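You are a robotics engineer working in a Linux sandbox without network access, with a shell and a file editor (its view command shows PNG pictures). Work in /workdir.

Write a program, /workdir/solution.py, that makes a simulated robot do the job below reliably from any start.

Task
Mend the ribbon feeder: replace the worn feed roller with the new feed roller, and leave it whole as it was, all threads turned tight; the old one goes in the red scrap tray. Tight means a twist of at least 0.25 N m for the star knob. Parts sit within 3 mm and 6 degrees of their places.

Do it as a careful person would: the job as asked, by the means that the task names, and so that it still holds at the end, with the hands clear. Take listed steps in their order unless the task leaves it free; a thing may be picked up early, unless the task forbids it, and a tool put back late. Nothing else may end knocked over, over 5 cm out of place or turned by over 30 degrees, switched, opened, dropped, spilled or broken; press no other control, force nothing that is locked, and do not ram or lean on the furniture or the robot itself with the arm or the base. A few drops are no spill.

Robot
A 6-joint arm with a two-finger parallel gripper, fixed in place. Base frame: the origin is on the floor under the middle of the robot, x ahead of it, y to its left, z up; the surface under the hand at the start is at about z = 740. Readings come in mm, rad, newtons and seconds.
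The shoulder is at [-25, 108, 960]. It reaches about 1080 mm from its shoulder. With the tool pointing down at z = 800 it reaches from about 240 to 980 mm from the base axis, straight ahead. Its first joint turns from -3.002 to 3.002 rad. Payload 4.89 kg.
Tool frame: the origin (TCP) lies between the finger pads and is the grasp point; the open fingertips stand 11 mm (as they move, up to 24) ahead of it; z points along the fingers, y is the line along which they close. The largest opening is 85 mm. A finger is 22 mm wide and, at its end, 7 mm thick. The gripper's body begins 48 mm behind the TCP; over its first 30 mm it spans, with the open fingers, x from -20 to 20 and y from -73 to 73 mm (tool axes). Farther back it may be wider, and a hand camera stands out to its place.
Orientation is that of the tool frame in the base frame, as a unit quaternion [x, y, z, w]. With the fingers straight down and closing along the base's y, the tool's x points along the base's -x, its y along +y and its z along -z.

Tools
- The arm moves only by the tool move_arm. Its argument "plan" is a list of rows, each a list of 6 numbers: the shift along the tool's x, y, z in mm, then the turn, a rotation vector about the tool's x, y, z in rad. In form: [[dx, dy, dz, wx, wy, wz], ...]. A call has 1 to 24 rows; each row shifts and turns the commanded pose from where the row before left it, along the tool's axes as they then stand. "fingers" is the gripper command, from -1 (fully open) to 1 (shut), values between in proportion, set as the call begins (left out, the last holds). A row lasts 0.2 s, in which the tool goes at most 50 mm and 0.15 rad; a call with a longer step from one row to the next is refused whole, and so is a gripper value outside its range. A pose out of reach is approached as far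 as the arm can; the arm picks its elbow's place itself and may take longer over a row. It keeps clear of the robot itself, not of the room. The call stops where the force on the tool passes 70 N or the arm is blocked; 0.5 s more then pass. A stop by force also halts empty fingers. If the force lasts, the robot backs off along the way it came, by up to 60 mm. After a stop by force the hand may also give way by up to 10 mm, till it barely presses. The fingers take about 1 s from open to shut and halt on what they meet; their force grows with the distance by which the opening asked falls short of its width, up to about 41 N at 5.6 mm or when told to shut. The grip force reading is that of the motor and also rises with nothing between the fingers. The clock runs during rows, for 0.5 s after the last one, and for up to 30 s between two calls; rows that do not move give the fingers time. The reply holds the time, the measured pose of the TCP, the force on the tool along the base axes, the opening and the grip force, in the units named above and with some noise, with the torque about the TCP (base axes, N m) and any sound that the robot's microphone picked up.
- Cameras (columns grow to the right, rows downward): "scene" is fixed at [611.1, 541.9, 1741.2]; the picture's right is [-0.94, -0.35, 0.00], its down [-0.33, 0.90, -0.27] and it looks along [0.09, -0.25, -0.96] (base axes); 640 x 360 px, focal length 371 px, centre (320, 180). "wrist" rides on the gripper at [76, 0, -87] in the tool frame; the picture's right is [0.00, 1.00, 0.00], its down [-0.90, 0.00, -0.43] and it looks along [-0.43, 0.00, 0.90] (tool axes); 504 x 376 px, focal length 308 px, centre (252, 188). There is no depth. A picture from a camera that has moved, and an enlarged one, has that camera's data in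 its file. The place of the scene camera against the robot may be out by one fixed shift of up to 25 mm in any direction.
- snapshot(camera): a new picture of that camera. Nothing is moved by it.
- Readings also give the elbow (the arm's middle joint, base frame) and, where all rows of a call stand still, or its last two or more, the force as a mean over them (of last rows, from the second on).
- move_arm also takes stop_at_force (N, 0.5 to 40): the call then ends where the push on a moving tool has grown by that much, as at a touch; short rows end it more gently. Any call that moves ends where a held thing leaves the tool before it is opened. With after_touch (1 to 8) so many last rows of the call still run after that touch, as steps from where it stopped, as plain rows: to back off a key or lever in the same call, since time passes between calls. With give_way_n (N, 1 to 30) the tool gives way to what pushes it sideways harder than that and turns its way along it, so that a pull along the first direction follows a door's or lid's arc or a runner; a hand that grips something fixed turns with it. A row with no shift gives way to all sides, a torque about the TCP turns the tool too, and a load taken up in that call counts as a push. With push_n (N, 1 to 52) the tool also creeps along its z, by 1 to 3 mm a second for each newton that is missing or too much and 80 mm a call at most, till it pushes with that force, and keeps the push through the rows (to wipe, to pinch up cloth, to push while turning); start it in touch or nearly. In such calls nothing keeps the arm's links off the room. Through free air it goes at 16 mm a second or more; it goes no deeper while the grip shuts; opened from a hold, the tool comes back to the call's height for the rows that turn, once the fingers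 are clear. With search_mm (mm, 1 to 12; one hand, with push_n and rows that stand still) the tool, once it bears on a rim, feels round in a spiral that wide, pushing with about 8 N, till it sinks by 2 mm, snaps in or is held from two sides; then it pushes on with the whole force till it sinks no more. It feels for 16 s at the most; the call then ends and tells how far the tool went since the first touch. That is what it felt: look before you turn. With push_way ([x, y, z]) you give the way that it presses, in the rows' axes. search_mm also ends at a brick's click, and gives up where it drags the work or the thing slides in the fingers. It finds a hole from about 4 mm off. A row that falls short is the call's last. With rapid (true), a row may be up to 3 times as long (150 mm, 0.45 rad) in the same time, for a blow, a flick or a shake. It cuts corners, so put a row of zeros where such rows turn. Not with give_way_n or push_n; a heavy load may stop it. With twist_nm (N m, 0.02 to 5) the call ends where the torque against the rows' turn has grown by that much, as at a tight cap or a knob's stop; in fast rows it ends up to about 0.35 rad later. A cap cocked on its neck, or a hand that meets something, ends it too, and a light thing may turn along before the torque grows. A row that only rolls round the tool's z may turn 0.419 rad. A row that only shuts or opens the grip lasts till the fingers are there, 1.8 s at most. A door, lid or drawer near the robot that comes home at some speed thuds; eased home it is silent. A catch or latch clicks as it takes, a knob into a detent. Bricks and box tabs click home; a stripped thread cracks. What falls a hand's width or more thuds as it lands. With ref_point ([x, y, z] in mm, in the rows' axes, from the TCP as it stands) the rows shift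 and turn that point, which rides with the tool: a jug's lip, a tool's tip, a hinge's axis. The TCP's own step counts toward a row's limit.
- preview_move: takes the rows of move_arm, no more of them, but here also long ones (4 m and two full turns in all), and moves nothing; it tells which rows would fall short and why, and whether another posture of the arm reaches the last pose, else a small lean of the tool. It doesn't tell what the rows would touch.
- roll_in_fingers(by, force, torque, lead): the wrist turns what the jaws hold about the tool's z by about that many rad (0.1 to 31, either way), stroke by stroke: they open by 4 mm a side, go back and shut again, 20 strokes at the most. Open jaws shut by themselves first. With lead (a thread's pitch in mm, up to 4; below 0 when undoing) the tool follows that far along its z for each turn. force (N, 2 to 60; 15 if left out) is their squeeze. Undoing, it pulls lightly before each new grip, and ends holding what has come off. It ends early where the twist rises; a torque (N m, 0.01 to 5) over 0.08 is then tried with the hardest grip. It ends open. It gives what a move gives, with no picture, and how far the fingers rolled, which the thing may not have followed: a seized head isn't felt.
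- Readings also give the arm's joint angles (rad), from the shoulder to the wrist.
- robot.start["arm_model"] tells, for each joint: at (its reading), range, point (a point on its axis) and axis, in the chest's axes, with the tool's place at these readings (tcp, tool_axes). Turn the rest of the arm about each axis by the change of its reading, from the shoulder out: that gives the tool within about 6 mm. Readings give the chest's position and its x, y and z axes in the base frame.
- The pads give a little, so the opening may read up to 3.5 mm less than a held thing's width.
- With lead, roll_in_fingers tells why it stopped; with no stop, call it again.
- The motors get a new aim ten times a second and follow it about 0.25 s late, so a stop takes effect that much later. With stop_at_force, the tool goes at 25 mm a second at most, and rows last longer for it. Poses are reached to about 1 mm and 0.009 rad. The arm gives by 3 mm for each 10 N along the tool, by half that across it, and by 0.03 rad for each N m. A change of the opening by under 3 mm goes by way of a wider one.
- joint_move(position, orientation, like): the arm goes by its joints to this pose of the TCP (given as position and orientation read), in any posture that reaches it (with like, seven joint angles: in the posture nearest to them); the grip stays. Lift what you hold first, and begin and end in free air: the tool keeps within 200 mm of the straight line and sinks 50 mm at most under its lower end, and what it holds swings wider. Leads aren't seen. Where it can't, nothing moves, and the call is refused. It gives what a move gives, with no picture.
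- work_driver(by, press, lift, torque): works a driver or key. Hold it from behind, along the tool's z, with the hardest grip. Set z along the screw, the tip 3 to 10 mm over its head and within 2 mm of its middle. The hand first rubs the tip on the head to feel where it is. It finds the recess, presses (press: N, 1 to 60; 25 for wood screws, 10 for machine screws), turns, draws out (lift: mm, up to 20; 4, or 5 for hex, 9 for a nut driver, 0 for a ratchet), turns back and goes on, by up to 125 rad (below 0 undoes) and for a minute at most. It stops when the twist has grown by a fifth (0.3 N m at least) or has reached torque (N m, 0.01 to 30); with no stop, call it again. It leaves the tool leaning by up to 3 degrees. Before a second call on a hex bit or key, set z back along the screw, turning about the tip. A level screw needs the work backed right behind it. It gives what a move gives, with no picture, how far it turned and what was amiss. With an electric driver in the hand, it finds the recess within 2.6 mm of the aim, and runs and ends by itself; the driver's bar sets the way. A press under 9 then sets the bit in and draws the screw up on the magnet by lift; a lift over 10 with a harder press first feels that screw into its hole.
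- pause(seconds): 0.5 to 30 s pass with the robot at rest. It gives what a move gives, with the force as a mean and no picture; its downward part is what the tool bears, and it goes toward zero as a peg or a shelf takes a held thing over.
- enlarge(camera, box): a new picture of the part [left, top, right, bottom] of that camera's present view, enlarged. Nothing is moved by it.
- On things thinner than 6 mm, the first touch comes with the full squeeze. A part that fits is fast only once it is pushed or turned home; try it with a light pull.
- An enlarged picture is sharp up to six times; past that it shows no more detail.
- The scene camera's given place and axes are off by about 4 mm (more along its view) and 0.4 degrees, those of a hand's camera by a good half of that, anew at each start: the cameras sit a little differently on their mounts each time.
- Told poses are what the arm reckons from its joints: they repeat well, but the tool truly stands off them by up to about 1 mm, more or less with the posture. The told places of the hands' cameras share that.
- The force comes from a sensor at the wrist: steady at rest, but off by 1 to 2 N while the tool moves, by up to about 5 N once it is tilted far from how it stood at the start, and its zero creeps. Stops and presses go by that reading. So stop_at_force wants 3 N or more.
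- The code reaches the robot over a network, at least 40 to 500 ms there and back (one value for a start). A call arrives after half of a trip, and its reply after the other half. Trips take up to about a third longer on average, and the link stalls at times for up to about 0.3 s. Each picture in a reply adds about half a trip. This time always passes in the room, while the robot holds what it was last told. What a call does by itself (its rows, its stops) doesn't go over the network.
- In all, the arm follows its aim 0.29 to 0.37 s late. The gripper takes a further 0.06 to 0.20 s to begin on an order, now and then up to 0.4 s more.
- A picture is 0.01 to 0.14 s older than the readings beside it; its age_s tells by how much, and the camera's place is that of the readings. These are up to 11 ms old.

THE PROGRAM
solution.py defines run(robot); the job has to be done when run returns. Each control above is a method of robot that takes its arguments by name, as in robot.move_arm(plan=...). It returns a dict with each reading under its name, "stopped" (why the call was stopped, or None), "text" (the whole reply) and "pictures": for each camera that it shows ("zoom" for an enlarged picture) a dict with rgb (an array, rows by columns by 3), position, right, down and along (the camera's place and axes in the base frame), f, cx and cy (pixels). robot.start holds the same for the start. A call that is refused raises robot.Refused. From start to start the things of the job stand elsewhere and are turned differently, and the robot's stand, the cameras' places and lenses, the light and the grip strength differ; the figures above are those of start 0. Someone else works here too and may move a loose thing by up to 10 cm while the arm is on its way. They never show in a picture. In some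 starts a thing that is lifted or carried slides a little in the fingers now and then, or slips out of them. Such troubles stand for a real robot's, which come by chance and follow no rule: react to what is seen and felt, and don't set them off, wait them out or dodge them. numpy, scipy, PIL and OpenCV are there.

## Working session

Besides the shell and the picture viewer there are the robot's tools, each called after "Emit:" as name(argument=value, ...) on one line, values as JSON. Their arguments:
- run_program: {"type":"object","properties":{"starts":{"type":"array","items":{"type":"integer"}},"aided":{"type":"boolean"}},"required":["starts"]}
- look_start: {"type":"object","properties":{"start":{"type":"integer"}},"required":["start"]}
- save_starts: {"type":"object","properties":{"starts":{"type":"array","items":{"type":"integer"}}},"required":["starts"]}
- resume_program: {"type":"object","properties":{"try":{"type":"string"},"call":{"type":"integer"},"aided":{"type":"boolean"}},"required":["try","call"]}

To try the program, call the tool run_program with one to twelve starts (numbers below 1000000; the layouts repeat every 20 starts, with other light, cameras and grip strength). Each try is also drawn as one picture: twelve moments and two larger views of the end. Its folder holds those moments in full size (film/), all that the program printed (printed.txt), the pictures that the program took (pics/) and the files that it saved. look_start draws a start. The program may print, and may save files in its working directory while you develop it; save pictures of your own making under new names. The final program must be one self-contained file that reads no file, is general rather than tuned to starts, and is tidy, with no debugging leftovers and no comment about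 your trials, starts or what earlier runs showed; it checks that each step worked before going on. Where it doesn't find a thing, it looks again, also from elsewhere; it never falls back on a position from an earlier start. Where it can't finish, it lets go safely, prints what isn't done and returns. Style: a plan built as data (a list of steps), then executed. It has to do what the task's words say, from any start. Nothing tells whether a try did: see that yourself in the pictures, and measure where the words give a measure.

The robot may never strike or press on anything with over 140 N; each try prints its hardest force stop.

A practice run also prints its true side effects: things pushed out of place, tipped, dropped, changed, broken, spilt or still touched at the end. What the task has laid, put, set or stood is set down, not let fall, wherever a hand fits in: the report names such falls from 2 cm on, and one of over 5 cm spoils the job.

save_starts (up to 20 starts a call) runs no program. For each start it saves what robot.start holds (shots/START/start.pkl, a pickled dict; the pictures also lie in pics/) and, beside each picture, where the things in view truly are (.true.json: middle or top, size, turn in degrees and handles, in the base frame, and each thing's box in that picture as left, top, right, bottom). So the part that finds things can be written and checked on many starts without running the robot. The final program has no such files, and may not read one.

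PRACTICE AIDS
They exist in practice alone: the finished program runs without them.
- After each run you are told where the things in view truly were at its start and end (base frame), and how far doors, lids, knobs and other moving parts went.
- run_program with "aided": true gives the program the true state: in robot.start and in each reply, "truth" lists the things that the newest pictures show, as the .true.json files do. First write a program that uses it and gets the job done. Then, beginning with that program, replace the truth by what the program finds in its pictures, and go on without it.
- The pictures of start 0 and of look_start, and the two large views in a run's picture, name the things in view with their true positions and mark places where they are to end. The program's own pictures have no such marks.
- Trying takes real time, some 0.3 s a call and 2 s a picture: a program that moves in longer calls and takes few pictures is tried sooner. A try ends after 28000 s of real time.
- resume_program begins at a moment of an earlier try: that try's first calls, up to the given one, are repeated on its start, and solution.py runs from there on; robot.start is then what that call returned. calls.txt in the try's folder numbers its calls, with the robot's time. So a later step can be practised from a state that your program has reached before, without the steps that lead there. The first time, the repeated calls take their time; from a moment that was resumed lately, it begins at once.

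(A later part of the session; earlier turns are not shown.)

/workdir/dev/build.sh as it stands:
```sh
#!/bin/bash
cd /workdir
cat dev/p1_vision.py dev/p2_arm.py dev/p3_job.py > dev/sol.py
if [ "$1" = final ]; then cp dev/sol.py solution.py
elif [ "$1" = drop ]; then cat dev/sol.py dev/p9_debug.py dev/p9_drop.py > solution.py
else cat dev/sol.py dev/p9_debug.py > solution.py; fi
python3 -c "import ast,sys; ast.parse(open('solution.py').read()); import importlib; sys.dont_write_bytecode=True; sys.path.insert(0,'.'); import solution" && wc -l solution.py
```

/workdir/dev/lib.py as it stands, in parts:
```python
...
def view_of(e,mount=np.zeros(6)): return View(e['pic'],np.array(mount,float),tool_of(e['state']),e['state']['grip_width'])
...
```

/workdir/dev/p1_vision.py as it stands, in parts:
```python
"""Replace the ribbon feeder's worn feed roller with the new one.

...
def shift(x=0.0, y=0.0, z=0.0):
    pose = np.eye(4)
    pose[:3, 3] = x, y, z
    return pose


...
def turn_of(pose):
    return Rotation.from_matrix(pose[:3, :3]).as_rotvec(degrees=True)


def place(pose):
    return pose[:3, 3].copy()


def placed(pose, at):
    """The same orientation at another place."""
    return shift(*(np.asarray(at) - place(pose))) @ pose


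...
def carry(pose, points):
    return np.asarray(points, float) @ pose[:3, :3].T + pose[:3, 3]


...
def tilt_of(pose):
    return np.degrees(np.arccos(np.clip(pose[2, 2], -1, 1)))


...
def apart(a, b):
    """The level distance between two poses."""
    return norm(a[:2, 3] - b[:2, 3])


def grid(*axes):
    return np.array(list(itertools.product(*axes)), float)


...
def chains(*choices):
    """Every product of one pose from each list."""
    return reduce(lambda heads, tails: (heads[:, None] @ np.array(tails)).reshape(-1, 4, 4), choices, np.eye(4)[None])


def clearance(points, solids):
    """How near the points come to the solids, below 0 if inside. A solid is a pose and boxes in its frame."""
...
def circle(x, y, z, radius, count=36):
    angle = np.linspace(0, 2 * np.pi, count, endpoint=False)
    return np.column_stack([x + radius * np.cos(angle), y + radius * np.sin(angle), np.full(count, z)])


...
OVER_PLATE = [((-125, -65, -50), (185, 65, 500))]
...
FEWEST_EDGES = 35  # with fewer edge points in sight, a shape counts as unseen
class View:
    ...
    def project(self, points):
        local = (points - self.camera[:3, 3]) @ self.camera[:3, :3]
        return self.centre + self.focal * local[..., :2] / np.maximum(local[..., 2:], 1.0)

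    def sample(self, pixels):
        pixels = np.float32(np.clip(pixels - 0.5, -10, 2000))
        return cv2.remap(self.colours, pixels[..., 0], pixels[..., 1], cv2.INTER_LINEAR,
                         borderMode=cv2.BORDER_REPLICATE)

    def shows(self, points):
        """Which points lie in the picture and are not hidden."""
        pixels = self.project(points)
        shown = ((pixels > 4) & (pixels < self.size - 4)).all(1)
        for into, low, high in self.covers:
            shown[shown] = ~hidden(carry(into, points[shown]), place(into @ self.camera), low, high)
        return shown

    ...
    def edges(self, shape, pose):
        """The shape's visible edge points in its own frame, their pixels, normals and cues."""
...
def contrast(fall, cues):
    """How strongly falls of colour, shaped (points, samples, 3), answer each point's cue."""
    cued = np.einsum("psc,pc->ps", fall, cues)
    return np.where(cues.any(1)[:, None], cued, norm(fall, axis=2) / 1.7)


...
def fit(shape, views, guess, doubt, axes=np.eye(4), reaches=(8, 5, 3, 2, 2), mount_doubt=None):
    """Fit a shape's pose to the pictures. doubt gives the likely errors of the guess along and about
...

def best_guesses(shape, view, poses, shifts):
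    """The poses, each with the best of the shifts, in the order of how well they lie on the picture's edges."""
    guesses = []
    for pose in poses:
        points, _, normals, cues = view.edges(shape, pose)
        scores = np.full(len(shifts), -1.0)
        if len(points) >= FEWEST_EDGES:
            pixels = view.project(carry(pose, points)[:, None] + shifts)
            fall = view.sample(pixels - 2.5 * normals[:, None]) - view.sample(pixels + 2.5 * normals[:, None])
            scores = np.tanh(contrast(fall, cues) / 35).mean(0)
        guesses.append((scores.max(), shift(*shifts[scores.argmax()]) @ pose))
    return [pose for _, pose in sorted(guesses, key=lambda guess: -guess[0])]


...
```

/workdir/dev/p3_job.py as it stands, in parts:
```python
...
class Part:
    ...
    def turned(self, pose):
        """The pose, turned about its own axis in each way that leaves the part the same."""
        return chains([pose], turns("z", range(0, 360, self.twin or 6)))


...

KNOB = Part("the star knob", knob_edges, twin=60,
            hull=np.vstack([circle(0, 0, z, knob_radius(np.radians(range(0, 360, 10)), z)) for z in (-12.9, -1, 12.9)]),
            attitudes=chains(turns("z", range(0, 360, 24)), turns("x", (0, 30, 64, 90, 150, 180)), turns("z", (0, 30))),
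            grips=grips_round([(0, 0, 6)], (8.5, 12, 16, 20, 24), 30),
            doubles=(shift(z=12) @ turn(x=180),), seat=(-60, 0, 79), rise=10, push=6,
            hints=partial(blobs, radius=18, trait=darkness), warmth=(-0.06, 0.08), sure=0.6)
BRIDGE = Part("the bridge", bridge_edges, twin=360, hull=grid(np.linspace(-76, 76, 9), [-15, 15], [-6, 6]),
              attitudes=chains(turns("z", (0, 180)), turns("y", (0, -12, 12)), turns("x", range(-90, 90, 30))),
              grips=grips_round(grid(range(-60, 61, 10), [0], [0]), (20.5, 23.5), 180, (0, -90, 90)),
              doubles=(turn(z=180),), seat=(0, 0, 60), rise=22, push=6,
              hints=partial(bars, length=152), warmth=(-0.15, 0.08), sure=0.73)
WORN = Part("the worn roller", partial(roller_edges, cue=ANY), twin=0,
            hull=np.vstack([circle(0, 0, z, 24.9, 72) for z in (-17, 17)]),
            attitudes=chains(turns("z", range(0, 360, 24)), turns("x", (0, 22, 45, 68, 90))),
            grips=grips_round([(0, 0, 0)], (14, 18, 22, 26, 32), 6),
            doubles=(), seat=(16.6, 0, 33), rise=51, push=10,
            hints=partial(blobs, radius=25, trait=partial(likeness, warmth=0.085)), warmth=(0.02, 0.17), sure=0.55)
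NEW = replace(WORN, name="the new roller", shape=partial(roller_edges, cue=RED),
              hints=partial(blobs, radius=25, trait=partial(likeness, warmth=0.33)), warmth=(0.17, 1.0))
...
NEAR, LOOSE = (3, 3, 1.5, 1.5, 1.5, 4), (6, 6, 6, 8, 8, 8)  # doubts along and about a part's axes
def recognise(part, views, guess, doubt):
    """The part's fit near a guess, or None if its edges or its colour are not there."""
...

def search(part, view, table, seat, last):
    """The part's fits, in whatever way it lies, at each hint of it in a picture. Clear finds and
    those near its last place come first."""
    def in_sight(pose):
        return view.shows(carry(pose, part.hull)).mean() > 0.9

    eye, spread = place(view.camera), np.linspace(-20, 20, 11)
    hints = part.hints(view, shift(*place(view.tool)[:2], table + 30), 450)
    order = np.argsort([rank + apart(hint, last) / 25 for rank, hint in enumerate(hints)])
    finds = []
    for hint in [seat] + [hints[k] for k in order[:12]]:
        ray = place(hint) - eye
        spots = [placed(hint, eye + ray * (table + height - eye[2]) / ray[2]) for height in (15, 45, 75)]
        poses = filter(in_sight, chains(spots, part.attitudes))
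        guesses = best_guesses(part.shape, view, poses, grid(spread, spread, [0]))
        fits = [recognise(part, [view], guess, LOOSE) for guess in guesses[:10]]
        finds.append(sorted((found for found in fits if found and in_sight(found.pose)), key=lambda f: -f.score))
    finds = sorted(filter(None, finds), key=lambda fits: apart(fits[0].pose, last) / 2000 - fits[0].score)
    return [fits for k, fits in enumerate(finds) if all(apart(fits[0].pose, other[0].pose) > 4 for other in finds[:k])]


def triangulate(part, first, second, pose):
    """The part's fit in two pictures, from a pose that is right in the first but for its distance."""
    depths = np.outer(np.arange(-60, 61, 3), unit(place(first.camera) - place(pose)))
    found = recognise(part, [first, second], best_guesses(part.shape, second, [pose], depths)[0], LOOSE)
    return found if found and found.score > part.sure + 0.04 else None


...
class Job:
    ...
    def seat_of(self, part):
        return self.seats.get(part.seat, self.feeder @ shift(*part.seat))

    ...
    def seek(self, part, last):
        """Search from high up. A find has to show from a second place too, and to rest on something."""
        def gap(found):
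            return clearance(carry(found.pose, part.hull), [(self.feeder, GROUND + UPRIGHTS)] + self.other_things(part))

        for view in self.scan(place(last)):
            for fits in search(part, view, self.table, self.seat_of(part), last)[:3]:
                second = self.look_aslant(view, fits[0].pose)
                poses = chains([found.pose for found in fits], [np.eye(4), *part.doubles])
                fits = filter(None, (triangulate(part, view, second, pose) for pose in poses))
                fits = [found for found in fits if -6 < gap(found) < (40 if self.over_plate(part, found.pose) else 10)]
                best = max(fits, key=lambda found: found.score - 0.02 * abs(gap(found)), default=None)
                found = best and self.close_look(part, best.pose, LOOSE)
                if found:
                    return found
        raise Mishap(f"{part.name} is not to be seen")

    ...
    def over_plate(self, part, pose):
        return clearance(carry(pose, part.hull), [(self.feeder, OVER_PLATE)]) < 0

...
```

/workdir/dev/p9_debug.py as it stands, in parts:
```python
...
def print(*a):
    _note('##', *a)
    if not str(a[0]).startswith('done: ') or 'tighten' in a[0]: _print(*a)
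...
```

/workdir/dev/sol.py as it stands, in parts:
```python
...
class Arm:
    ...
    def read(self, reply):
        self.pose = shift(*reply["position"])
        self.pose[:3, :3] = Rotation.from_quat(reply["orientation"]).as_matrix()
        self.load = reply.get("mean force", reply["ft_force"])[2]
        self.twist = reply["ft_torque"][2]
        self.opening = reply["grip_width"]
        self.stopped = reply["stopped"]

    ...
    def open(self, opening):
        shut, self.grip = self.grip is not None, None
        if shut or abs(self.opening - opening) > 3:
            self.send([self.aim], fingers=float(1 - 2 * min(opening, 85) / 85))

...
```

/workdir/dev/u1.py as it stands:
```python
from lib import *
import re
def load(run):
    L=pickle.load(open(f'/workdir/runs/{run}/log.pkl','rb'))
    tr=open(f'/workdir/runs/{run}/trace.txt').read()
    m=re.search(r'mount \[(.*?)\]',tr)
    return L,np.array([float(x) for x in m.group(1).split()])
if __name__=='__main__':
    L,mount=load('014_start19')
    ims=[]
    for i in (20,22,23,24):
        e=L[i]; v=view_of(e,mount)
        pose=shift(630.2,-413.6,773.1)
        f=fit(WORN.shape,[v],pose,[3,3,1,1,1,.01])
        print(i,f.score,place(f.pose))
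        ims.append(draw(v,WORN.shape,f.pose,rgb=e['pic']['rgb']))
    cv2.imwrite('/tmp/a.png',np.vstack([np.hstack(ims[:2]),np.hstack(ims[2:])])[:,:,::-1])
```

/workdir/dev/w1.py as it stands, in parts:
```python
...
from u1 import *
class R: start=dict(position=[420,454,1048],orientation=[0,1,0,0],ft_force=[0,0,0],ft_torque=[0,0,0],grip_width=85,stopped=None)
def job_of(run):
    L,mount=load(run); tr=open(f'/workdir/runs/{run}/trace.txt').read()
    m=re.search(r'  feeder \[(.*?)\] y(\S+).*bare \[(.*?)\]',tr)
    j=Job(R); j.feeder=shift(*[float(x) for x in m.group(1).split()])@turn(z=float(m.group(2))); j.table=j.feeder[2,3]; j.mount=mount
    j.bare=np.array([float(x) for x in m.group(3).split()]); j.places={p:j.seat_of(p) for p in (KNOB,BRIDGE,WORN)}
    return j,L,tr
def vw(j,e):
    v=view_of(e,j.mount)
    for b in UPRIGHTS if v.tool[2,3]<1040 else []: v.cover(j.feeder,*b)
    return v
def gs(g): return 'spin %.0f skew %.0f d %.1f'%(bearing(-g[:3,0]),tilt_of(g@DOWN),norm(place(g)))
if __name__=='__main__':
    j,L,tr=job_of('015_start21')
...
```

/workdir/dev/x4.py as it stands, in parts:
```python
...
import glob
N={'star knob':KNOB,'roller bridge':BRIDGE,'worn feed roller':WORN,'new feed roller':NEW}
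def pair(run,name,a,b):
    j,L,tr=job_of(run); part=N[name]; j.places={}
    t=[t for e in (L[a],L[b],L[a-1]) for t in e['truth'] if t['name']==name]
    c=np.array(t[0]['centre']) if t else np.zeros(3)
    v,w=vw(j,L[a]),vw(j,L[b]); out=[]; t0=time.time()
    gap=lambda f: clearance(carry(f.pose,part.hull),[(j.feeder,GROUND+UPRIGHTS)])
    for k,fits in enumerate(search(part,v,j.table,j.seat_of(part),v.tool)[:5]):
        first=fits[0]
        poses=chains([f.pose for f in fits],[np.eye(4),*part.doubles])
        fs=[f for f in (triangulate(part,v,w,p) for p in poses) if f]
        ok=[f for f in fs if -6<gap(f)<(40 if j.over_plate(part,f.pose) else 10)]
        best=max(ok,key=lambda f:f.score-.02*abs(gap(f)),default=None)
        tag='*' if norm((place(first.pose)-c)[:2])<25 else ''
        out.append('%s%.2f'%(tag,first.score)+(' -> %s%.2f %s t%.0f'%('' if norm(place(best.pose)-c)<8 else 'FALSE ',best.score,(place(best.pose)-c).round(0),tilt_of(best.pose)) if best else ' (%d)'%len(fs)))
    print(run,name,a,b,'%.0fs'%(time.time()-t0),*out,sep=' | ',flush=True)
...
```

View /tmp/a.png

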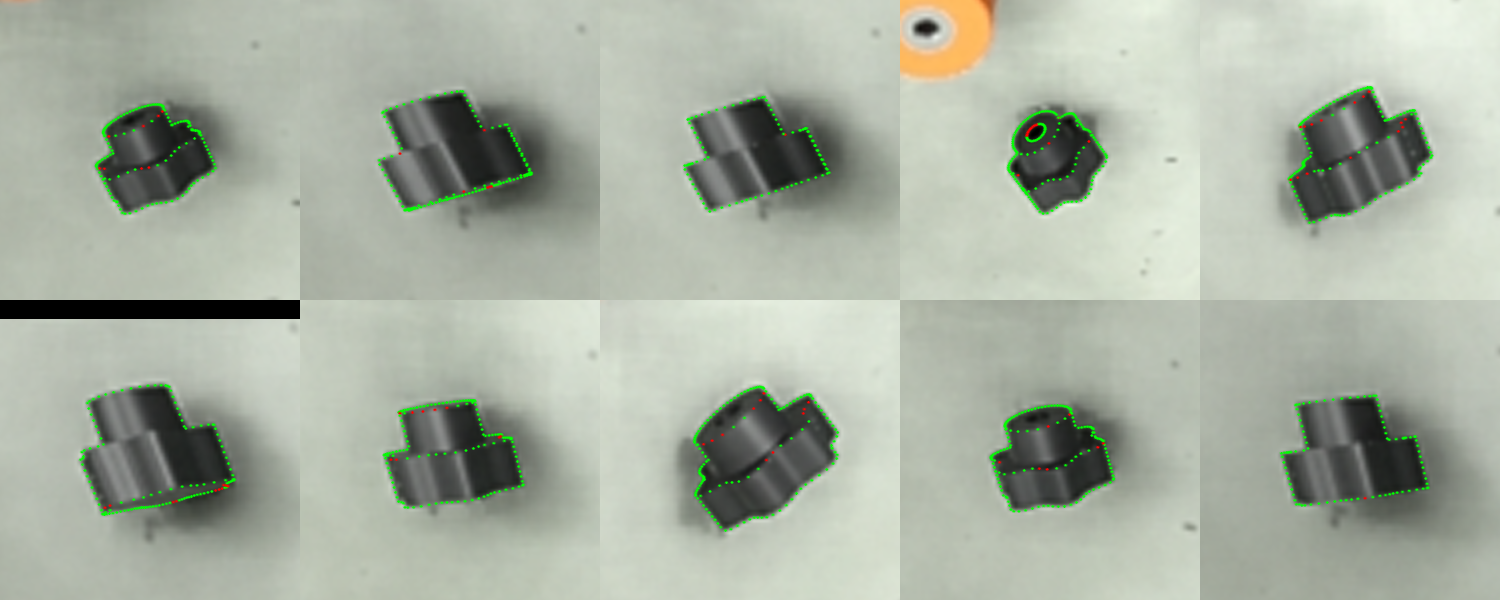

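```bash
cd /workdir; cat > dev/x7.py <<'EOF'
from w1 import *
j,L,tr=job_of('024_start7'); part=KNOB
v=vw(j,L[55]); true=search(KNOB,v,j.table,j.seat_of(KNOB),shift(672,65,757))[0][0].pose
def miss(p): return min(norm(turn_of(inv(p)@q)) for q in KNOB.turned(true))
for i in (12,16,20,28,48,14):
    view=vw(j,L[i]); eye,spread=place(view.camera),np.linspace(-20,20,11)
    hint=[h for h in KNOB.hints(view,shift(*place(view.tool)[:2],j.table+30),450) if apart(h,true)<25][0]
    ray=place(hint)-eye
    spots=[placed(hint,eye+ray*(j.table+h-eye[2])/ray[2]) for h in (15,45,75)]
    g=best_guesses(part.shape,view,chains(spots,part.attitudes),grid(spread,spread,[0]))
    print(i,'top',[(round(miss(p)),round(p[2,3]-740)) for p in g[:10]])
    for k,p in enumerate(g):
        if miss(p)<20 and p[2,3]<760:
            f=fit(part.shape,[view],p,LOOSE,p); print('    rank',k,'miss %.0f'%miss(p),(place(p)-place(true)).round(0),'-> %.2f %.0f'%(f.score,miss(f.pose)))
EOF
python3 dev/x7.py
```

```text
12 top [(117, 16), (120, 16), (87, 16), (129, 16), (77, 16), (97, 16), (91, 16), (90, 16), (124, 16), (127, 16)]
    rank 32 miss 7 [-0. -2. -0.] -> 0.96 3
    rank 148 miss 17 [-4.  2. -0.] -> 0.94 2
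16 top [(120, 16), (108, 16), (116, 46), (154, 46), (120, 46), (124, 16), (116, 16), (109, 46), (108, 46), (143, 16)]
    rank 171 miss 7 [ 3.  0. -0.] -> 0.90 4
    rank 328 miss 17 [-1.  0. -0.] -> 0.90 2
20 top [(109, 16), (90, 16), (90, 16), (90, 16), (102, 16), (90, 16), (90, 16), (90, 16), (90, 16), (90, 16)]
    rank 142 miss 7 [-2. -1. -0.] -> 0.92 1
    rank 224 miss 17 [ 2.  3. -0.] -> 0.80 10
28 top [(112, 16), (112, 16), (142, 16), (103, 16), (78, 16), (90, 16), (90, 16), (71, 16), (123, 16), (90, 16)]
    rank 38 miss 7 [-3. -0. -0.] -> 0.94 1
    rank 172 miss 17 [ 1. -0. -0.] -> 0.93 2
48 top [(87, 16), (117, 16), (120, 16), (108, 16), (123, 16), (97, 16), (85, 16), (129, 16), (77, 16), (90, 16)]
    rank 29 miss 7 [-0. -1. -0.] -> 0.95 2
    rank 136 miss 17 [-4.  3. -0.] -> 0.94 1
14 top [(31, 16), (175, 16), (31, 46), (7, 46), (7, 16), (98, 16), (123, 16), (152, 16), (80, 16), (66, 16)]
    rank 4 miss 7 [-2.  1. -0.] -> 0.99 2
    rank 99 miss 17 [-2.  5. -0.] -> 0.98 1
```

```bash
cd /workdir; cat > dev/x8.py <<'EOF'
# benchmark of the search's coarse stage on fallen parts
from w1 import *
import glob,collections,os
N={'star knob':KNOB,'roller bridge':BRIDGE,'worn feed roller':WORN,'new feed roller':NEW}
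def cases():
    out=[]
    for d in sorted(glob.glob('runs/019_*')+glob.glob('runs/02[34]_*')):
        j,L,tr=job_of(d.split('/')[-1]); seen=collections.Counter()
        for i,e in enumerate(L):
            if i==0 or e['state']['position'][2]<1000: continue
            v=None
            for t in e['truth']:
                if t['name'] not in N: continue
                c=np.array(t['centre']); part=N[t['name']]; key=(t['name'],*(c/10).round())
                odd=t.get('tilt',0)>5 or (j.over_plate(part,shift(*c)) and norm(c-place(j.seat_of(part)))>12)
                if not odd or c[2]>810 or seen[key]>=(4 if part is KNOB else 2): continue
                v=v or vw(j,e)
                if v.shows(c+circle(0,0,0,76 if part is BRIDGE else 28,12)).mean()<.9: continue
                seen[key]+=1
                out.append(dict(run=d,i=i,name=t['name'],c=c,tilt=t.get('tilt',0),e={k:e[k] for k in('pic','state')},mount=j.mount,feeder=j.feeder))
    return out
if not os.path.exists('/tmp/cases.pkl'): pickle.dump(cases(),open('/tmp/cases.pkl','wb'))
C=pickle.load(open('/tmp/cases.pkl','rb'))
def ranked(shape,view,poses,shifts,span,soft):
    guesses=[]
    for pose in poses:
        points,_,normals,cues=view.edges(shape,pose)
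        scores=np.full(len(shifts),-1.0)
        if len(points)>=FEWEST_EDGES:
            pixels=view.project(carry(pose,points)[:,None]+shifts)
            fall=view.sample(pixels-span*normals[:,None])-view.sample(pixels+span*normals[:,None])
            scores=np.tanh(contrast(fall,cues)/soft).mean(0)
        guesses.append((scores.max(),shift(*shifts[scores.argmax()])@pose))
    return [p for _,p in sorted(guesses,key=lambda g:-g[0])]
if __name__=='__main__':
    R=collections.defaultdict(list); spread=np.linspace(-20,20,11); fine=np.linspace(-3,3,7)
    for c in C[int(sys.argv[1])::2]:
        part=N[c['name']]; view=view_of(c['e'],c['mount']); table=c['feeder'][2,3]; eye=place(view.camera)
        hs=part.hints(view,shift(*place(view.tool)[:2],table+30),450)
        hs=[h for h in hs if norm((place(h)-c['c'])[:2])<28][:1]
        if not hs: R[c['name'],'nohint'].append(1); continue
        ray=place(hs[0])-eye
        spots=[placed(hs[0],eye+ray*(table+h-eye[2])/ray[2]) for h in (15,45,75)]
        few=[s for k,s in enumerate(spots) if k==0 or clearance(place(s)[None],[(c['feeder'],OVER_PLATE)])<0]
        def good(gs):
            fs=[f for f in (recognise(part,[view],g,LOOSE) for g in gs[:10]) if f]
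            tl=lambda a:min(a,180-a) if part is not KNOB or a>150 else a
            return any(norm((place(f.pose)-c['c'])[:2])<15 and abs(tl(tilt_of(f.pose))-tl(c['tilt']))<12 and f.score>.75 for f in fs)
        g=ranked(part.shape,view,chains(spots,part.attitudes),grid(spread,spread,[0]),2.5,35)
        R[c['name'],'old'].append(good(g))
        g=[p for p in g if any(abs(p[2,3]-s[2,3])<1 for s in few)]
        R[c['name'],'few'].append(good(g))
        for span,soft in ((1.0,10),(1.0,25),(1.5,15)):
            R[c['name'],span,soft].append(good(ranked(part.shape,view,g,grid(fine,fine,[0]),span,soft)))
    pickle.dump(dict(R),open('/tmp/r%s.pkl'%sys.argv[1],'wb'))
EOF
rm -f /tmp/cases.pkl; python3 -c "
import sys; sys.path.insert(0,'dev')
from x8 import *
print(collections.Counter(c['name'] for c in C))"
export OMP_NUM_THREADS=1; timeout 540 python3 dev/x8.py 0 & timeout 540 python3 dev/x8.py 1; wait; cat > dev/x9.py <<'EOF'
import pickle,collections
R=collections.defaultdict(list)
for k in '01':
    for a,b in pickle.load(open('/tmp/r%s.pkl'%k,'rb')).items(): R[a]+=b
for a in sorted(R,key=str): print(a,sum(R[a]),len(R[a]))
EOF
python3 dev/x9.py
```

```text
Counter({'star knob': 144, 'roller bridge': 67, 'new feed roller': 38, 'worn feed roller': 30})
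('new feed roller', 'few') 38 38
('new feed roller', 'old') 38 38
('new feed roller', 1.0, 10) 38 38
('new feed roller', 1.0, 25) 38 38
('new feed roller', 1.5, 15) 38 38
('roller bridge', 'few') 63 67
('roller bridge', 'old') 63 67
('roller bridge', 1.0, 10) 64 67
('roller bridge', 1.0, 25) 64 67
('roller bridge', 1.5, 15) 64 67
('star knob', 'few') 102 143
('star knob', 'nohint') 1 1
('star knob', 'old') 99 143
('star knob', 1.0, 10) 133 143
('star knob', 1.0, 25) 134 143
('star knob', 1.5, 15) 126 143
('worn feed roller', 'few') 26 29
('worn feed roller', 'nohint') 1 1
('worn feed roller', 'old') 26 29
('worn feed roller', 1.0, 10) 26 29
('worn feed roller', 1.0, 25) 26 29
('worn feed roller', 1.5, 15) 25 29
```

```bash
cd /workdir; python3 - <<'EOF'
def sub(s,a,b,n=1):
    assert s.count(a)==n,(a,s.count(a)); return s.replace(a,b)
p='dev/p1_vision.py'; s=open(p).read()
s=sub(s,'''def best_guesses(shape, view, poses, shifts):
    """The poses, each with the best of the shifts, in the order of how well they lie on the picture's edges."""
''','''def best_guesses(shape, view, poses, shifts, reach=2.5):
    """The poses, each with the best of the shifts, in the order of how well they lie on the picture's
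    edges, give or take that many pixels."""
''')
s=sub(s,'''            fall = view.sample(pixels - 2.5 * normals[:, None]) - view.sample(pixels + 2.5 * normals[:, None])
            scores = np.tanh(contrast(fall, cues) / 35).mean(0)
''','''            fall = view.sample(pixels - reach * normals[:, None]) - view.sample(pixels + reach * normals[:, None])
            scores = np.tanh(contrast(fall, cues) / (14 * reach)).mean(0)
''')
open(p,'w').write(s)
p='dev/p3_job.py'; s=open(p).read()
old=s[s.index('def search('):s.index('def triangulate(')]
new='''def search(part, view, feeder, last):
    """The part's fits, in whatever way it lies, at each hint of it in a picture. Clear finds and
    those near its last place come first."""
    def in_sight(pose):
        return view.shows(carry(pose, part.hull)).mean() > 0.9

    eye, table = place(view.camera), feeder[2, 3]
    coarse, fine = (grid(steps, steps, [0]) for steps in (range(-20, 21, 4), range(-3, 4)))
    hints = part.hints(view, shift(*place(view.tool)[:2], table + 30), 450)
    order = np.argsort([rank + apart(hint, last) / 25 for rank, hint in enumerate(hints)])
    finds = []
    for hint in [feeder @ shift(*part.seat)] + [hints[k] for k in order[:12]]:
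        ray = place(hint) - eye
        low, *high = (placed(hint, eye + ray * (table + height - eye[2]) / ray[2]) for height in (15, 45, 75))
        spots = [low] + [spot for spot in high if clearance([place(spot)], [(feeder, OVER_PLATE)]) < 0]
        guesses = best_guesses(part.shape, view, filter(in_sight, chains(spots, part.attitudes)), coarse)
        guesses = best_guesses(part.shape, view, guesses, fine, reach=1.0)
        fits = [recognise(part, [view], guess, LOOSE) for guess in guesses[:10]]
        finds.append(sorted((found for found in fits if found and in_sight(found.pose)), key=lambda f: -f.score))
    finds = sorted(filter(None, finds), key=lambda fits: apart(fits[0].pose, last) / 2000 - fits[0].score)
    return [fits for k, fits in enumerate(finds) if all(apart(fits[0].pose, other[0].pose) > 4 for other in finds[:k])]


'''
s=s.replace(old,new)
s=sub(s,"search(part, view, self.table, self.seat_of(part), last)","search(part, view, self.feeder, last)")
open(p,'w').write(s)
EOF
dev/build.sh drop; awk 'length>120{print FILENAME": "FNR}' dev/sol.py
sed -i 's/search(part,v,j.table,j.seat_of(part),v.tool)/search(part,v,j.feeder,v.tool)/' dev/x4.py
export OMP_NUM_THREADS=1; timeout 570 python3 dev/x4.py 0 > /tmp/a.txt & timeout 570 python3 dev/x4.py 1 > /tmp/b.txt; wait; sort /tmp/a.txt /tmp/b.txt | grep "knob\|FALSE"; cat /tmp/a.txt /tmp/b.txt | grep -v knob | grep -c "\-> 0\|-> 1"; cat /tmp/a.txt /tmp/b.txt | wc -l
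```

```text
1362 solution.py
018_start21 | roller bridge | 37 | 38 | 5s | *0.99 -> FALSE 0.99 [12.  3.  3.] t48 | *0.96 -> 0.96 [1. 1. 1.] t89 | 0.90 (0)
019_start0 | star knob | 12 | 13 | 24s | *0.91 (0) | 0.78 (0) | 0.68 (0) | 0.79 (0) | 0.61 (0)
019_start0 | star knob | 16 | 17 | 17s | *0.98 -> 0.95 [ 1.  2. -0.] t67 | 0.69 (0) | 0.61 (0) | 0.62 (0)
019_start0 | star knob | 20 | 21 | 19s | 0.72 (0) | 0.67 (0) | 0.73 (0) | 0.65 (0) | 0.60 (0)
019_start0 | star knob | 24 | 25 | 12s | *0.93 (0) | 0.74 (0) | 0.62 (0) | 0.66 (0)
019_start1 | new feed roller | 56 | 57 | 6s | 0.99 -> FALSE 0.97 [785. 265. 758.] t1
019_start1 | star knob | 12 | 13 | 25s | *0.96 -> 0.96 [ 1. -1.  1.] t88 | 0.73 (0) | 0.83 (0) | 0.68 (0) | 0.70 (0)
019_start1 | star knob | 16 | 17 | 19s | *0.96 -> 0.96 [ 1. -1.  0.] t87 | 0.69 (0) | 0.65 (0) | 0.63 (0) | 0.74 (0)
019_start1 | star knob | 20 | 21 | 14s | *0.93 -> 0.89 [ 0. -1.  1.] t88 | 0.77 (0) | 0.79 (0) | 0.65 (0) | 0.69 (0)
019_start1 | star knob | 81 | 82 | 11s | *0.90 -> 0.91 [ 0. -1.  1.] t88 | 0.82 (0) | 0.77 (0) | 0.74 (0) | 0.62 (0)
019_start5 | star knob | 12 | 13 | 21s | *0.99 -> 0.88 [-2. -1.  1.] t65 | 0.78 (0) | 0.84 (0) | 0.80 (0) | 0.66 (0)
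020_start2 | star knob | 11 | 12 | 15s | *1.00 -> 0.91 [-1. -0.  0.] t180 | 0.65 (0) | 0.67 (0) | 0.62 (0)
020_start2 | star knob | 52 | 53 | 20s | *0.93 -> 0.91 [-1. -0.  1.] t69 | 0.69 (0) | 0.85 (0) | 0.80 (0) | 0.62 (0)
020_start2 | star knob | 60 | 61 | 24s | *0.96 -> 0.92 [-1. -0.  1.] t1 | 0.70 (0) | 0.78 (0) | 0.77 (0)
020_start2 | star knob | 7 | 8 | 20s | 0.72 (0) | 0.61 (0) | 0.74 (0) | 0.79 (0) | 0.66 (0)
021_start5 | star knob | 11 | 12 | 19s | *0.93 -> 0.94 [-1. -1. -2.] t65 | 0.67 (0) | 0.82 (0) | 0.71 (0) | 0.69 (0)
021_start5 | star knob | 7 | 8 | 25s | 0.73 (0) | 0.83 (0) | 0.73 (0) | 0.75 (0) | 0.71 (0)
022_start36 | star knob | 49 | 50 | 24s | *0.80 (0) | 0.75 (0) | 0.81 (0) | 0.82 (0) | 0.69 (0)
022_start36 | star knob | 53 | 54 | 12s | *0.91 -> 0.84 [-1.  0.  2.] t1 | 0.61 (0) | 0.65 (0) | 0.64 (0) | 0.60 (0)
25
51
```

Emit:
run_program(starts=[3,4,6,8,10,12,13,15,16,18], aided=true)

```text
start 3: the program ran to its end; ended at 1127 s after 489 calls; force stops 0; side effects: none; picture: runs/025_start3/film.png
truly, at the start (base frame, mm): new feed roller middle [747.0, 177.0, 757.0], turned -179.0 degrees; roller bridge middle [730.0, 370.0, 800.0], turned -90.0 degrees; star knob middle [730.0, 310.0, 819.0], turned -90.0 degrees; worn feed roller middle [730.0, 387.0, 773.0], turned -90.0 degrees; red scrap tray top [700.0, 655.0, 744.0], turned -90.0 degrees
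truly, at the end (base frame, mm): new feed roller middle [730.0, 387.0, 773.0], turned -37.0 degrees; roller bridge middle [731.0, 371.0, 800.0], turned -90.0 degrees; star knob middle [730.0, 310.0, 819.0], turned -13.0 degrees; worn feed roller middle [680.0, 655.0, 761.0], turned -71.0 degrees; red scrap tray top [700.0, 655.0, 744.0], turned -90.0 degrees
DROP the star knob at [617. 281. 857.] [([639.0, 326.0, 753.0], 180)]
unscrew the star knob and set it aside: staged drop
DROP the bridge at [680. 386. 856.] [([639.0, 390.0, 755.0], 173)]
lift off the bridge and set it aside: staged drop
DROP the worn roller at [706. 642. 861.] [([573.0, 484.0, 764.0], 20)]
put the worn roller in the scrap tray: staged drop
DROP the new roller at [757. 184. 861.] [([834.0, 109.0, 757.0], 180)]
put the new roller on the shaft: staged drop
DROP the bridge at [553. 478. 857.] [([550.0, 497.0, 746.0], 180)]
put the bridge back on its pins: staged drop
screw the star knob back on: the star knob sits askew in the fingers
screw the star knob back on: the star knob sits askew in the fingers
DROP the star knob at [620. 318. 857.] [([534.0, 241.0, 753.0], 180)]
screw the star knob back on: staged drop
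screw the star knob back on: the star knob sits askew in the fingers
screw the star knob back on: the star knob sits askew in the fingers
done: tighten the star knob

start 4: the program ran to its end; ended at 859 s after 254 calls; force stops 0; side effects: none; picture: runs/025_start4/film.png
truly, at the start (base frame, mm): new feed roller middle [660.0, 62.0, 757.0], turned 25.0 degrees; roller bridge middle [630.0, 270.0, 800.0], turned -90.0 degrees; star knob middle [630.0, 210.0, 819.0], turned -90.0 degrees; worn feed roller middle [630.0, 287.0, 773.0], turned -90.0 degrees; red scrap tray top [600.0, 555.0, 744.0], turned -90.0 degrees
truly, at the end (base frame, mm): new feed roller middle [660.0, 62.0, 757.0], turned 25.0 degrees; roller bridge middle [630.0, 270.0, 800.0], turned -90.0 degrees; star knob middle [347.0, 349.0, 757.0], turned 102.0 degrees; worn feed roller middle [630.0, 287.0, 773.0], turned -90.0 degrees; red scrap tray top [600.0, 555.0, 744.0], turned -90.0 degrees
DROP the star knob at [547. 199. 858.] [([347.0, 349.0, 757.0], 90)]
unscrew the star knob and set it aside: staged drop
unscrew the star knob and set it aside: the arm does not get where it is sent
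unscrew the star knob and set it aside: the arm does not get where it is sent
unscrew the star knob and set it aside: the arm does not get where it is sent
unscrew the star knob and set it aside: the arm does not get where it is sent
unscrew the star knob and set it aside: the arm does not get where it is sent
unscrew the star knob and set it aside: the arm does not get where it is sent
unscrew the star knob and set it aside: the arm does not get where it is sent
unscrew the star knob and set it aside: the arm does not get where it is sent
unscrew the star knob and set it aside: the arm does not get where it is sent
unscrew the star knob and set it aside: the arm does not get where it is sent
unscrew the star knob and set it aside: the arm does not get where it is sent
unscrew the star knob and set it aside: the arm does not get where it is sent
NOT DONE: unscrew the star knob and set it aside
NOT DONE: lift off the bridge and set it aside
NOT DONE: put the worn roller in the scrap tray
NOT DONE: put the new roller on the shaft
NOT DONE: put the bridge back on its pins
NOT DONE: screw the star knob back on
NOT DONE: tighten the star knob

start 6: the program ran to its end; ended at 1084 s after 493 calls; force stops 0; side effects: none; picture: runs/025_start6/film.png
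truly, at the start (base frame, mm): new feed roller middle [649.0, 95.0, 757.0], turned -108.0 degrees; roller bridge middle [730.0, 270.0, 800.0], turned -90.0 degrees; star knob middle [730.0, 210.0, 819.0], turned -90.0 degrees; worn feed roller middle [730.0, 287.0, 773.0], turned -90.0 degrees; red scrap tray top [700.0, 555.0, 744.0], turned -90.0 degrees
truly, at the end (base frame, mm): new feed roller middle [730.0, 287.0, 773.0], turned -49.0 degrees; roller bridge middle [731.0, 270.0, 800.0], turned -90.0 degrees; star knob middle [730.0, 210.0, 819.0], turned -23.0 degrees; worn feed roller middle [701.0, 556.0, 761.0], turned -80.0 degrees; red scrap tray top [701.0, 556.0, 744.0], turned -91.0 degrees
DROP the star knob at [719. 217. 858.] [([724.0, 270.0, 820.0], 176)]
unscrew the star knob and set it aside: staged drop
DROP the bridge at [722. 263. 857.] [([599.0, 252.0, 746.0], 0)]
lift off the bridge and set it aside: staged drop
DROP the worn roller at [691. 560. 862.] [([682.0, 568.0, 761.0], 0)]
put the worn roller in the scrap tray: staged drop
DROP the new roller at [671. 169. 862.] [([581.0, 169.0, 757.0], 180)]
put the new roller on the shaft: staged drop
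DROP the bridge at [655. 252. 857.] [([626.0, 247.0, 746.0], 0)]
put the bridge back on its pins: staged drop
screw the star knob back on: the star knob sits askew in the fingers
DROP the star knob at [597. 125. 858.] [([490.0, 136.0, 753.0], 180)]
screw the star knob back on: staged drop
screw the star knob back on: the star knob sits askew in the fingers
screw the star knob back on: the star knob sits askew in the fingers
done: tighten the star knob

start 8: the program ran to its end; ended at 4204 s after 1233 calls; force stops 0; side effects: none; picture: runs/025_start8/film.png
truly, at the start (base frame, mm): new feed roller middle [477.0, 222.0, 757.0], turned -132.0 degrees; roller bridge middle [680.0, 320.0, 800.0], turned -90.0 degrees; star knob middle [680.0, 260.0, 819.0], turned -90.0 degrees; worn feed roller middle [680.0, 337.0, 773.0], turned -90.0 degrees; red scrap tray top [650.0, 605.0, 744.0], turned -90.0 degrees
truly, at the end (base frame, mm): new feed roller middle [680.0, 337.0, 773.0], turned -86.0 degrees; roller bridge middle [679.0, 320.0, 800.0], turned -90.0 degrees; star knob middle [707.0, 302.0, 769.0], turned 12.0 degrees; worn feed roller middle [650.0, 606.0, 761.0], turned -99.0 degrees; red scrap tray top [650.0, 606.0, 744.0], turned -90.0 degrees
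DROP the star knob at [681. 269. 858.] [([690.0, 287.0, 819.0], 0)]
unscrew the star knob and set it aside: staged drop
DROP the bridge at [685. 313. 858.] [([784.0, 258.0, 753.0], 172)]
lift off the bridge and set it aside: staged drop
DROP the worn roller at [657. 577. 862.] [([658.0, 577.0, 761.0], 0)]
put the worn roller in the scrap tray: staged drop
DROP the new roller at [473. 230. 862.] [([497.0, 237.0, 757.0], 0)]
put the new roller on the shaft: staged drop
DROP the bridge at [545. 396. 858.] [([542.0, 397.0, 746.0], 180)]
put the bridge back on its pins: staged drop
screw the star knob back on: the star knob is no longer where it was
DROP the star knob at [683. 259. 858.] [([707.0, 302.0, 769.0], 90)]
screw the star knob back on: staged drop
screw the star knob back on: the star knob is not to be seen
screw the star knob back on: the star knob is not to be seen
screw the star knob back on: the star knob is not to be seen
screw the star knob back on: the star knob is not to be seen
screw the star knob back on: the star knob is not to be seen
screw the star knob back on: the star knob is not to be seen
screw the star knob back on: the star knob is not to be seen
screw the star knob back on: the star knob is not to be seen
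screw the star knob back on: the star knob is not to be seen
screw the star knob back on: the star knob is not to be seen
screw the star knob back on: the star knob is not to be seen
NOT DONE: screw the star knob back on
NOT DONE: tighten the star knob

start 10: the program ran to its end; ended at 1551 s after 585 calls; force stops 0; side effects: rf roller on the floor; picture: runs/025_start10/film.png
truly, at the start (base frame, mm): new feed roller middle [540.0, 117.0, 757.0], turned 0.0 degrees; roller bridge middle [580.0, 270.0, 800.0], turned -90.0 degrees; star knob middle [580.0, 210.0, 819.0], turned -90.0 degrees; worn feed roller middle [580.0, 287.0, 773.0], turned -90.0 degrees; red scrap tray top [550.0, 555.0, 744.0], turned -90.0 degrees
truly, at the end (base frame, mm): new feed roller middle [24.0, 1471.0, 17.0], turned -54.0 degrees; roller bridge middle [466.0, 303.0, 746.0], turned -98.0 degrees; star knob middle [356.0, 64.0, 753.0], turned -102.0 degrees; worn feed roller middle [551.0, 556.0, 761.0], turned 174.0 degrees; red scrap tray top [550.0, 555.0, 744.0], turned -90.0 degrees; scrap tray middle [550.0, 555.0, 755.0], turned -90.0 degrees; leaflet middle [888.0, 408.0, 873.0], turned -81.0 degrees
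DROP the star knob at [570. 200. 858.] [([356.0, 64.0, 753.0], 180)]
unscrew the star knob and set it aside: staged drop
DROP the bridge at [462. 309. 858.] [([466.0, 303.0, 746.0], 0)]
lift off the bridge and set it aside: staged drop
DROP the worn roller at [575. 282. 862.] [([545.0, 232.0, 777.0], 90)]
put the worn roller in the scrap tray: staged drop
put the worn roller in the scrap tray: the hand met something on its way to the worn roller
put the worn roller in the scrap tray: the worn roller sits askew in the fingers
put the new roller on the shaft: the new roller is no longer where it was
DROP the new roller at [570. 279. 862.] [([24.0, 1471.0, 17.0], 180)]
put the new roller on the shaft: staged drop
put the new roller on the shaft: the new roller is not to be seen
put the new roller on the shaft: the new roller is not to be seen
put the new roller on the shaft: the new roller is not to be seen
put the new roller on the shaft: the new roller is not to be seen
put the new roller on the shaft: the new roller is not to be seen
put the new roller on the shaft: the new roller is not to be seen
put the new roller on the shaft: the new roller is not to be seen
put the new roller on the shaft: the new roller is not to be seen
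put the new roller on the shaft: the new roller is not to be seen
put the new roller on the shaft: the new roller is not to be seen
put the new roller on the shaft: the new roller is not to be seen
NOT DONE: put the new roller on the shaft
NOT DONE: put the bridge back on its pins
NOT DONE: screw the star knob back on
NOT DONE: tighten the star knob

start 12: the program ran to its end; ended at 1277 s after 547 calls; force stops 0; side effects: none; picture: runs/025_start12/film.png
truly, at the start (base frame, mm): new feed roller middle [683.0, 145.0, 757.0], turned 65.0 degrees; roller bridge middle [730.0, 320.0, 800.0], turned -90.0 degrees; star knob middle [730.0, 260.0, 819.0], turned -90.0 degrees; worn feed roller middle [730.0, 337.0, 773.0], turned -90.0 degrees; red scrap tray top [700.0, 605.0, 744.0], turned -90.0 degrees
truly, at the end (base frame, mm): new feed roller middle [730.0, 336.0, 773.0], turned 7.0 degrees; roller bridge middle [730.0, 320.0, 800.0], turned -90.0 degrees; star knob middle [730.0, 260.0, 819.0], turned -78.0 degrees; worn feed roller middle [701.0, 606.0, 761.0], turned -153.0 degrees; red scrap tray top [700.0, 605.0, 744.0], turned -90.0 degrees; leaflet middle [1051.0, 326.0, 873.0], turned -78.0 degrees
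DROP the star knob at [726. 250. 858.] [([652.0, 173.0, 753.0], 0)]
unscrew the star knob and set it aside: staged drop
DROP the bridge at [626. 337. 857.] [([634.0, 326.0, 746.0], 0)]
lift off the bridge and set it aside: staged drop
DROP the worn roller at [740. 327. 862.] [([810.0, 275.0, 765.0], 160)]
put the worn roller in the scrap tray: staged drop
DROP the new roller at [675. 143. 862.] [([662.0, 158.0, 757.0], 0)]
put the new roller on the shaft: staged drop
DROP the bridge at [732. 336. 857.] [([776.0, 318.0, 767.0], 90)]
put the bridge back on its pins: staged drop
put the bridge back on its pins: the bridge sits askew in the fingers
put the bridge back on its pins: the bridge is no longer where it was
DROP the star knob at [728. 270. 858.] [([501.0, 291.0, 756.0], 66)]
screw the star knob back on: staged drop
screw the star knob back on: the star knob sits askew in the fingers
screw the star knob back on: the part slipped out of the fingers
screw the star knob back on: the star knob sits askew in the fingers
screw the star knob back on: the star knob sits askew in the fingers
done: tighten the star knob

start 13: the program ran to its end; ended at 1525 s after 763 calls; force stops 0; side effects: none; picture: runs/025_start13/film.png
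truly, at the start (base frame, mm): new feed roller middle [620.0, 389.0, 757.0], turned 117.0 degrees; roller bridge middle [730.0, 370.0, 800.0], turned -90.0 degrees; star knob middle [730.0, 310.0, 819.0], turned -90.0 degrees; worn feed roller middle [730.0, 387.0, 773.0], turned -90.0 degrees; red scrap tray top [700.0, 655.0, 744.0], turned -90.0 degrees
truly, at the end (base frame, mm): roller bridge middle [657.0, 365.0, 755.0], turned -91.0 degrees; star knob middle [624.0, 346.0, 757.0], turned -1.0 degrees; worn feed roller middle [730.0, 387.0, 773.0], turned -90.0 degrees; red scrap tray top [700.0, 655.0, 744.0], turned -90.0 degrees; scrap tray middle [700.0, 655.0, 755.0], turned -90.0 degrees; leaflet middle [994.0, 521.0, 873.0], turned -84.0 degrees
DROP the star knob at [718. 302. 856.] [([643.0, 349.0, 757.0], 90)]
unscrew the star knob and set it aside: staged drop
DROP the bridge at [735. 361. 856.] [([657.0, 365.0, 755.0], 90)]
lift off the bridge and set it aside: staged drop
lift off the bridge and set it aside: the bridge is not to be seen
lift off the bridge and set it aside: the bridge is not to be seen
lift off the bridge and set it aside: the bridge is not to be seen
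lift off the bridge and set it aside: the bridge is not to be seen
lift off the bridge and set it aside: the bridge is not to be seen
lift off the bridge and set it aside: the bridge is not to be seen
lift off the bridge and set it aside: the bridge is not to be seen
lift off the bridge and set it aside: the bridge is not to be seen
lift off the bridge and set it aside: the bridge is not to be seen
lift off the bridge and set it aside: the bridge is not to be seen
lift off the bridge and set it aside: the bridge is not to be seen
lift off the bridge and set it aside: the bridge is not to be seen
NOT DONE: lift off the bridge and set it aside
NOT DONE: put the worn roller in the scrap tray
NOT DONE: put the new roller on the shaft
NOT DONE: put the bridge back on its pins
NOT DONE: screw the star knob back on
NOT DONE: tighten the star knob

start 15: the program ran to its end; ended at 1216 s after 543 calls; force stops 0; side effects: none; picture: runs/025_start15/film.png
truly, at the start (base frame, mm): new feed roller middle [596.0, -89.0, 757.0], turned -57.0 degrees; roller bridge middle [630.0, 220.0, 800.0], turned -90.0 degrees; star knob middle [630.0, 160.0, 819.0], turned -90.0 degrees; worn feed roller middle [630.0, 237.0, 773.0], turned -90.0 degrees; red scrap tray top [600.0, 505.0, 744.0], turned -90.0 degrees
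truly, at the end (base frame, mm): new feed roller middle [630.0, 237.0, 773.0], turned 127.0 degrees; roller bridge middle [630.0, 221.0, 800.0], turned -90.0 degrees; star knob middle [630.0, 160.0, 819.0], turned -148.0 degrees; worn feed roller middle [600.0, 511.0, 761.0], turned -44.0 degrees; red scrap tray top [600.0, 511.0, 744.0], turned -90.0 degrees; leaflet middle [913.0, 390.0, 873.0], turned -85.0 degrees
DROP the star knob at [606. 167. 858.] [([502.0, 469.0, 753.0], 180)]
unscrew the star knob and set it aside: staged drop
DROP the bridge at [551. 247. 857.] [([539.0, 249.0, 746.0], 0)]
lift off the bridge and set it aside: staged drop
DROP the worn roller at [610. 424. 862.] [([605.0, 427.0, 770.0], 66)]
put the worn roller in the scrap tray: staged drop
put the worn roller in the scrap tray: the worn roller sits askew in the fingers
put the new roller on the shaft: the new roller is no longer where it was
DROP the new roller at [627.  90. 861.] [([551.0, 54.0, 757.0], 180)]
put the new roller on the shaft: staged drop
put the bridge back on its pins: the bridge sits askew in the fingers
DROP the bridge at [625. 231. 857.] [([576.0, 226.0, 758.0], 0)]
put the bridge back on its pins: staged drop
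put the bridge back on its pins: the bridge sits askew in the fingers
screw the star knob back on: the star knob sits askew in the fingers
screw the star knob back on: the star knob sits askew in the fingers
DROP the star knob at [587. 161. 858.] [([682.0, -132.0, 757.0], 90)]
screw the star knob back on: staged drop
screw the star knob back on: the star knob sits askew in the fingers
done: tighten the star knob

start 16: the program ran to its end; ended at 700 s after 346 calls; force stops 0; side effects: none; picture: runs/025_start16/film.png
truly, at the start (base frame, mm): new feed roller middle [612.0, 64.0, 757.0], turned -33.0 degrees; roller bridge middle [730.0, 270.0, 800.0], turned -90.0 degrees; star knob middle [730.0, 210.0, 819.0], turned -90.0 degrees; worn feed roller middle [730.0, 287.0, 773.0], turned -90.0 degrees; red scrap tray top [700.0, 555.0, 744.0], turned -90.0 degrees
truly, at the end (base frame, mm): new feed roller middle [612.0, 64.0, 757.0], turned -33.0 degrees; roller bridge middle [572.0, 365.0, 746.0], turned -90.0 degrees; star knob middle [535.0, 237.0, 753.0], turned -65.0 degrees; worn feed roller middle [693.0, 280.0, 777.0], turned -35.0 degrees; red scrap tray top [700.0, 555.0, 744.0], turned -90.0 degrees; scrap tray middle [700.0, 555.0, 755.0], turned -90.0 degrees; leaflet middle [1063.0, 292.0, 873.0], turned -100.0 degrees
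DROP the star knob at [599. 179. 858.] [([535.0, 237.0, 753.0], 180)]
unscrew the star knob and set it aside: staged drop
DROP the bridge at [653. 332. 857.] [([649.0, 356.0, 752.0], 24)]
lift off the bridge and set it aside: staged drop
DROP the worn roller at [739. 279. 862.] [([693.0, 280.0, 777.0], 90)]
put the worn roller in the scrap tray: staged drop
put the worn roller in the scrap tray: the worn roller is no longer where it was
put the worn roller in the scrap tray: the worn roller is no longer where it was
put the worn roller in the scrap tray: the worn roller is no longer where it was
put the worn roller in the scrap tray: the worn roller is no longer where it was
put the worn roller in the scrap tray: the worn roller is no longer where it was
put the worn roller in the scrap tray: the worn roller is no longer where it was
put the worn roller in the scrap tray: the worn roller is no longer where it was
put the worn roller in the scrap tray: the worn roller is no longer where it was
put the worn roller in the scrap tray: the worn roller is no longer where it was
put the worn roller in the scrap tray: the worn roller is no longer where it was
put the worn roller in the scrap tray: the worn roller is no longer where it was
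NOT DONE: put the worn roller in the scrap tray
NOT DONE: put the new roller on the shaft
NOT DONE: put the bridge back on its pins
NOT DONE: screw the star knob back on
NOT DONE: tighten the star knob

start 18: the program ran to its end; ended at 938 s after 401 calls; force stops 0; side effects: none; picture: runs/025_start18/film.png
truly, at the start (base frame, mm): new feed roller middle [618.0, 91.0, 757.0], turned -44.0 degrees; roller bridge middle [630.0, 270.0, 800.0], turned -90.0 degrees; star knob middle [630.0, 210.0, 819.0], turned -90.0 degrees; worn feed roller middle [630.0, 287.0, 773.0], turned -90.0 degrees; red scrap tray top [600.0, 555.0, 744.0], turned -90.0 degrees
truly, at the end (base frame, mm): new feed roller middle [630.0, 287.0, 773.0], turned -91.0 degrees; roller bridge middle [544.0, 301.0, 746.0], turned -92.0 degrees; star knob middle [796.0, 157.0, 753.0], turned 34.0 degrees; worn feed roller middle [601.0, 555.0, 761.0], turned 82.0 degrees; red scrap tray top [600.0, 555.0, 744.0], turned -90.0 degrees; scrap tray middle [600.0, 555.0, 755.0], turned -90.0 degrees; leaflet middle [903.0, 311.0, 873.0], turned -75.0 degrees
DROP the star knob at [635. 215. 858.] [([796.0, 157.0, 753.0], 180)]
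unscrew the star knob and set it aside: staged drop
DROP the bridge at [629. 274. 857.] [([544.0, 301.0, 746.0], 180)]
lift off the bridge and set it aside: staged drop
DROP the worn roller at [623. 309. 862.] [([587.0, 285.0, 777.0], 90)]
put the worn roller in the scrap tray: staged drop
put the worn roller in the scrap tray: the worn roller sits askew in the fingers
DROP the new roller at [631. 285. 861.] [([663.0, 279.0, 776.0], 90)]
put the new roller on the shaft: staged drop
put the new roller on the shaft: the new roller sits askew in the fingers
put the new roller on the shaft: the part slipped out of the fingers
put the bridge back on its pins: the hand met something on its way to the bridge
put the bridge back on its pins: the hand met something on its way to the bridge
put the bridge back on its pins: the hand met something on its way to the bridge
put the bridge back on its pins: the hand met something on its way to the bridge
put the bridge back on its pins: the hand met something on its way to the bridge
put the bridge back on its pins: the hand met something on its way to the bridge
put the bridge back on its pins: the hand met something on its way to the bridge
put the bridge back on its pins: the hand met something on its way to the bridge
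put the bridge back on its pins: the hand met something on its way to the bridge
put the bridge back on its pins: the hand met something on its way to the bridge
put the bridge back on its pins: the hand met something on its way to the bridge
put the bridge back on its pins: the hand met something on its way to the bridge
NOT DONE: put the bridge back on its pins
NOT DONE: screw the star knob back on
NOT DONE: tighten the star knob
```

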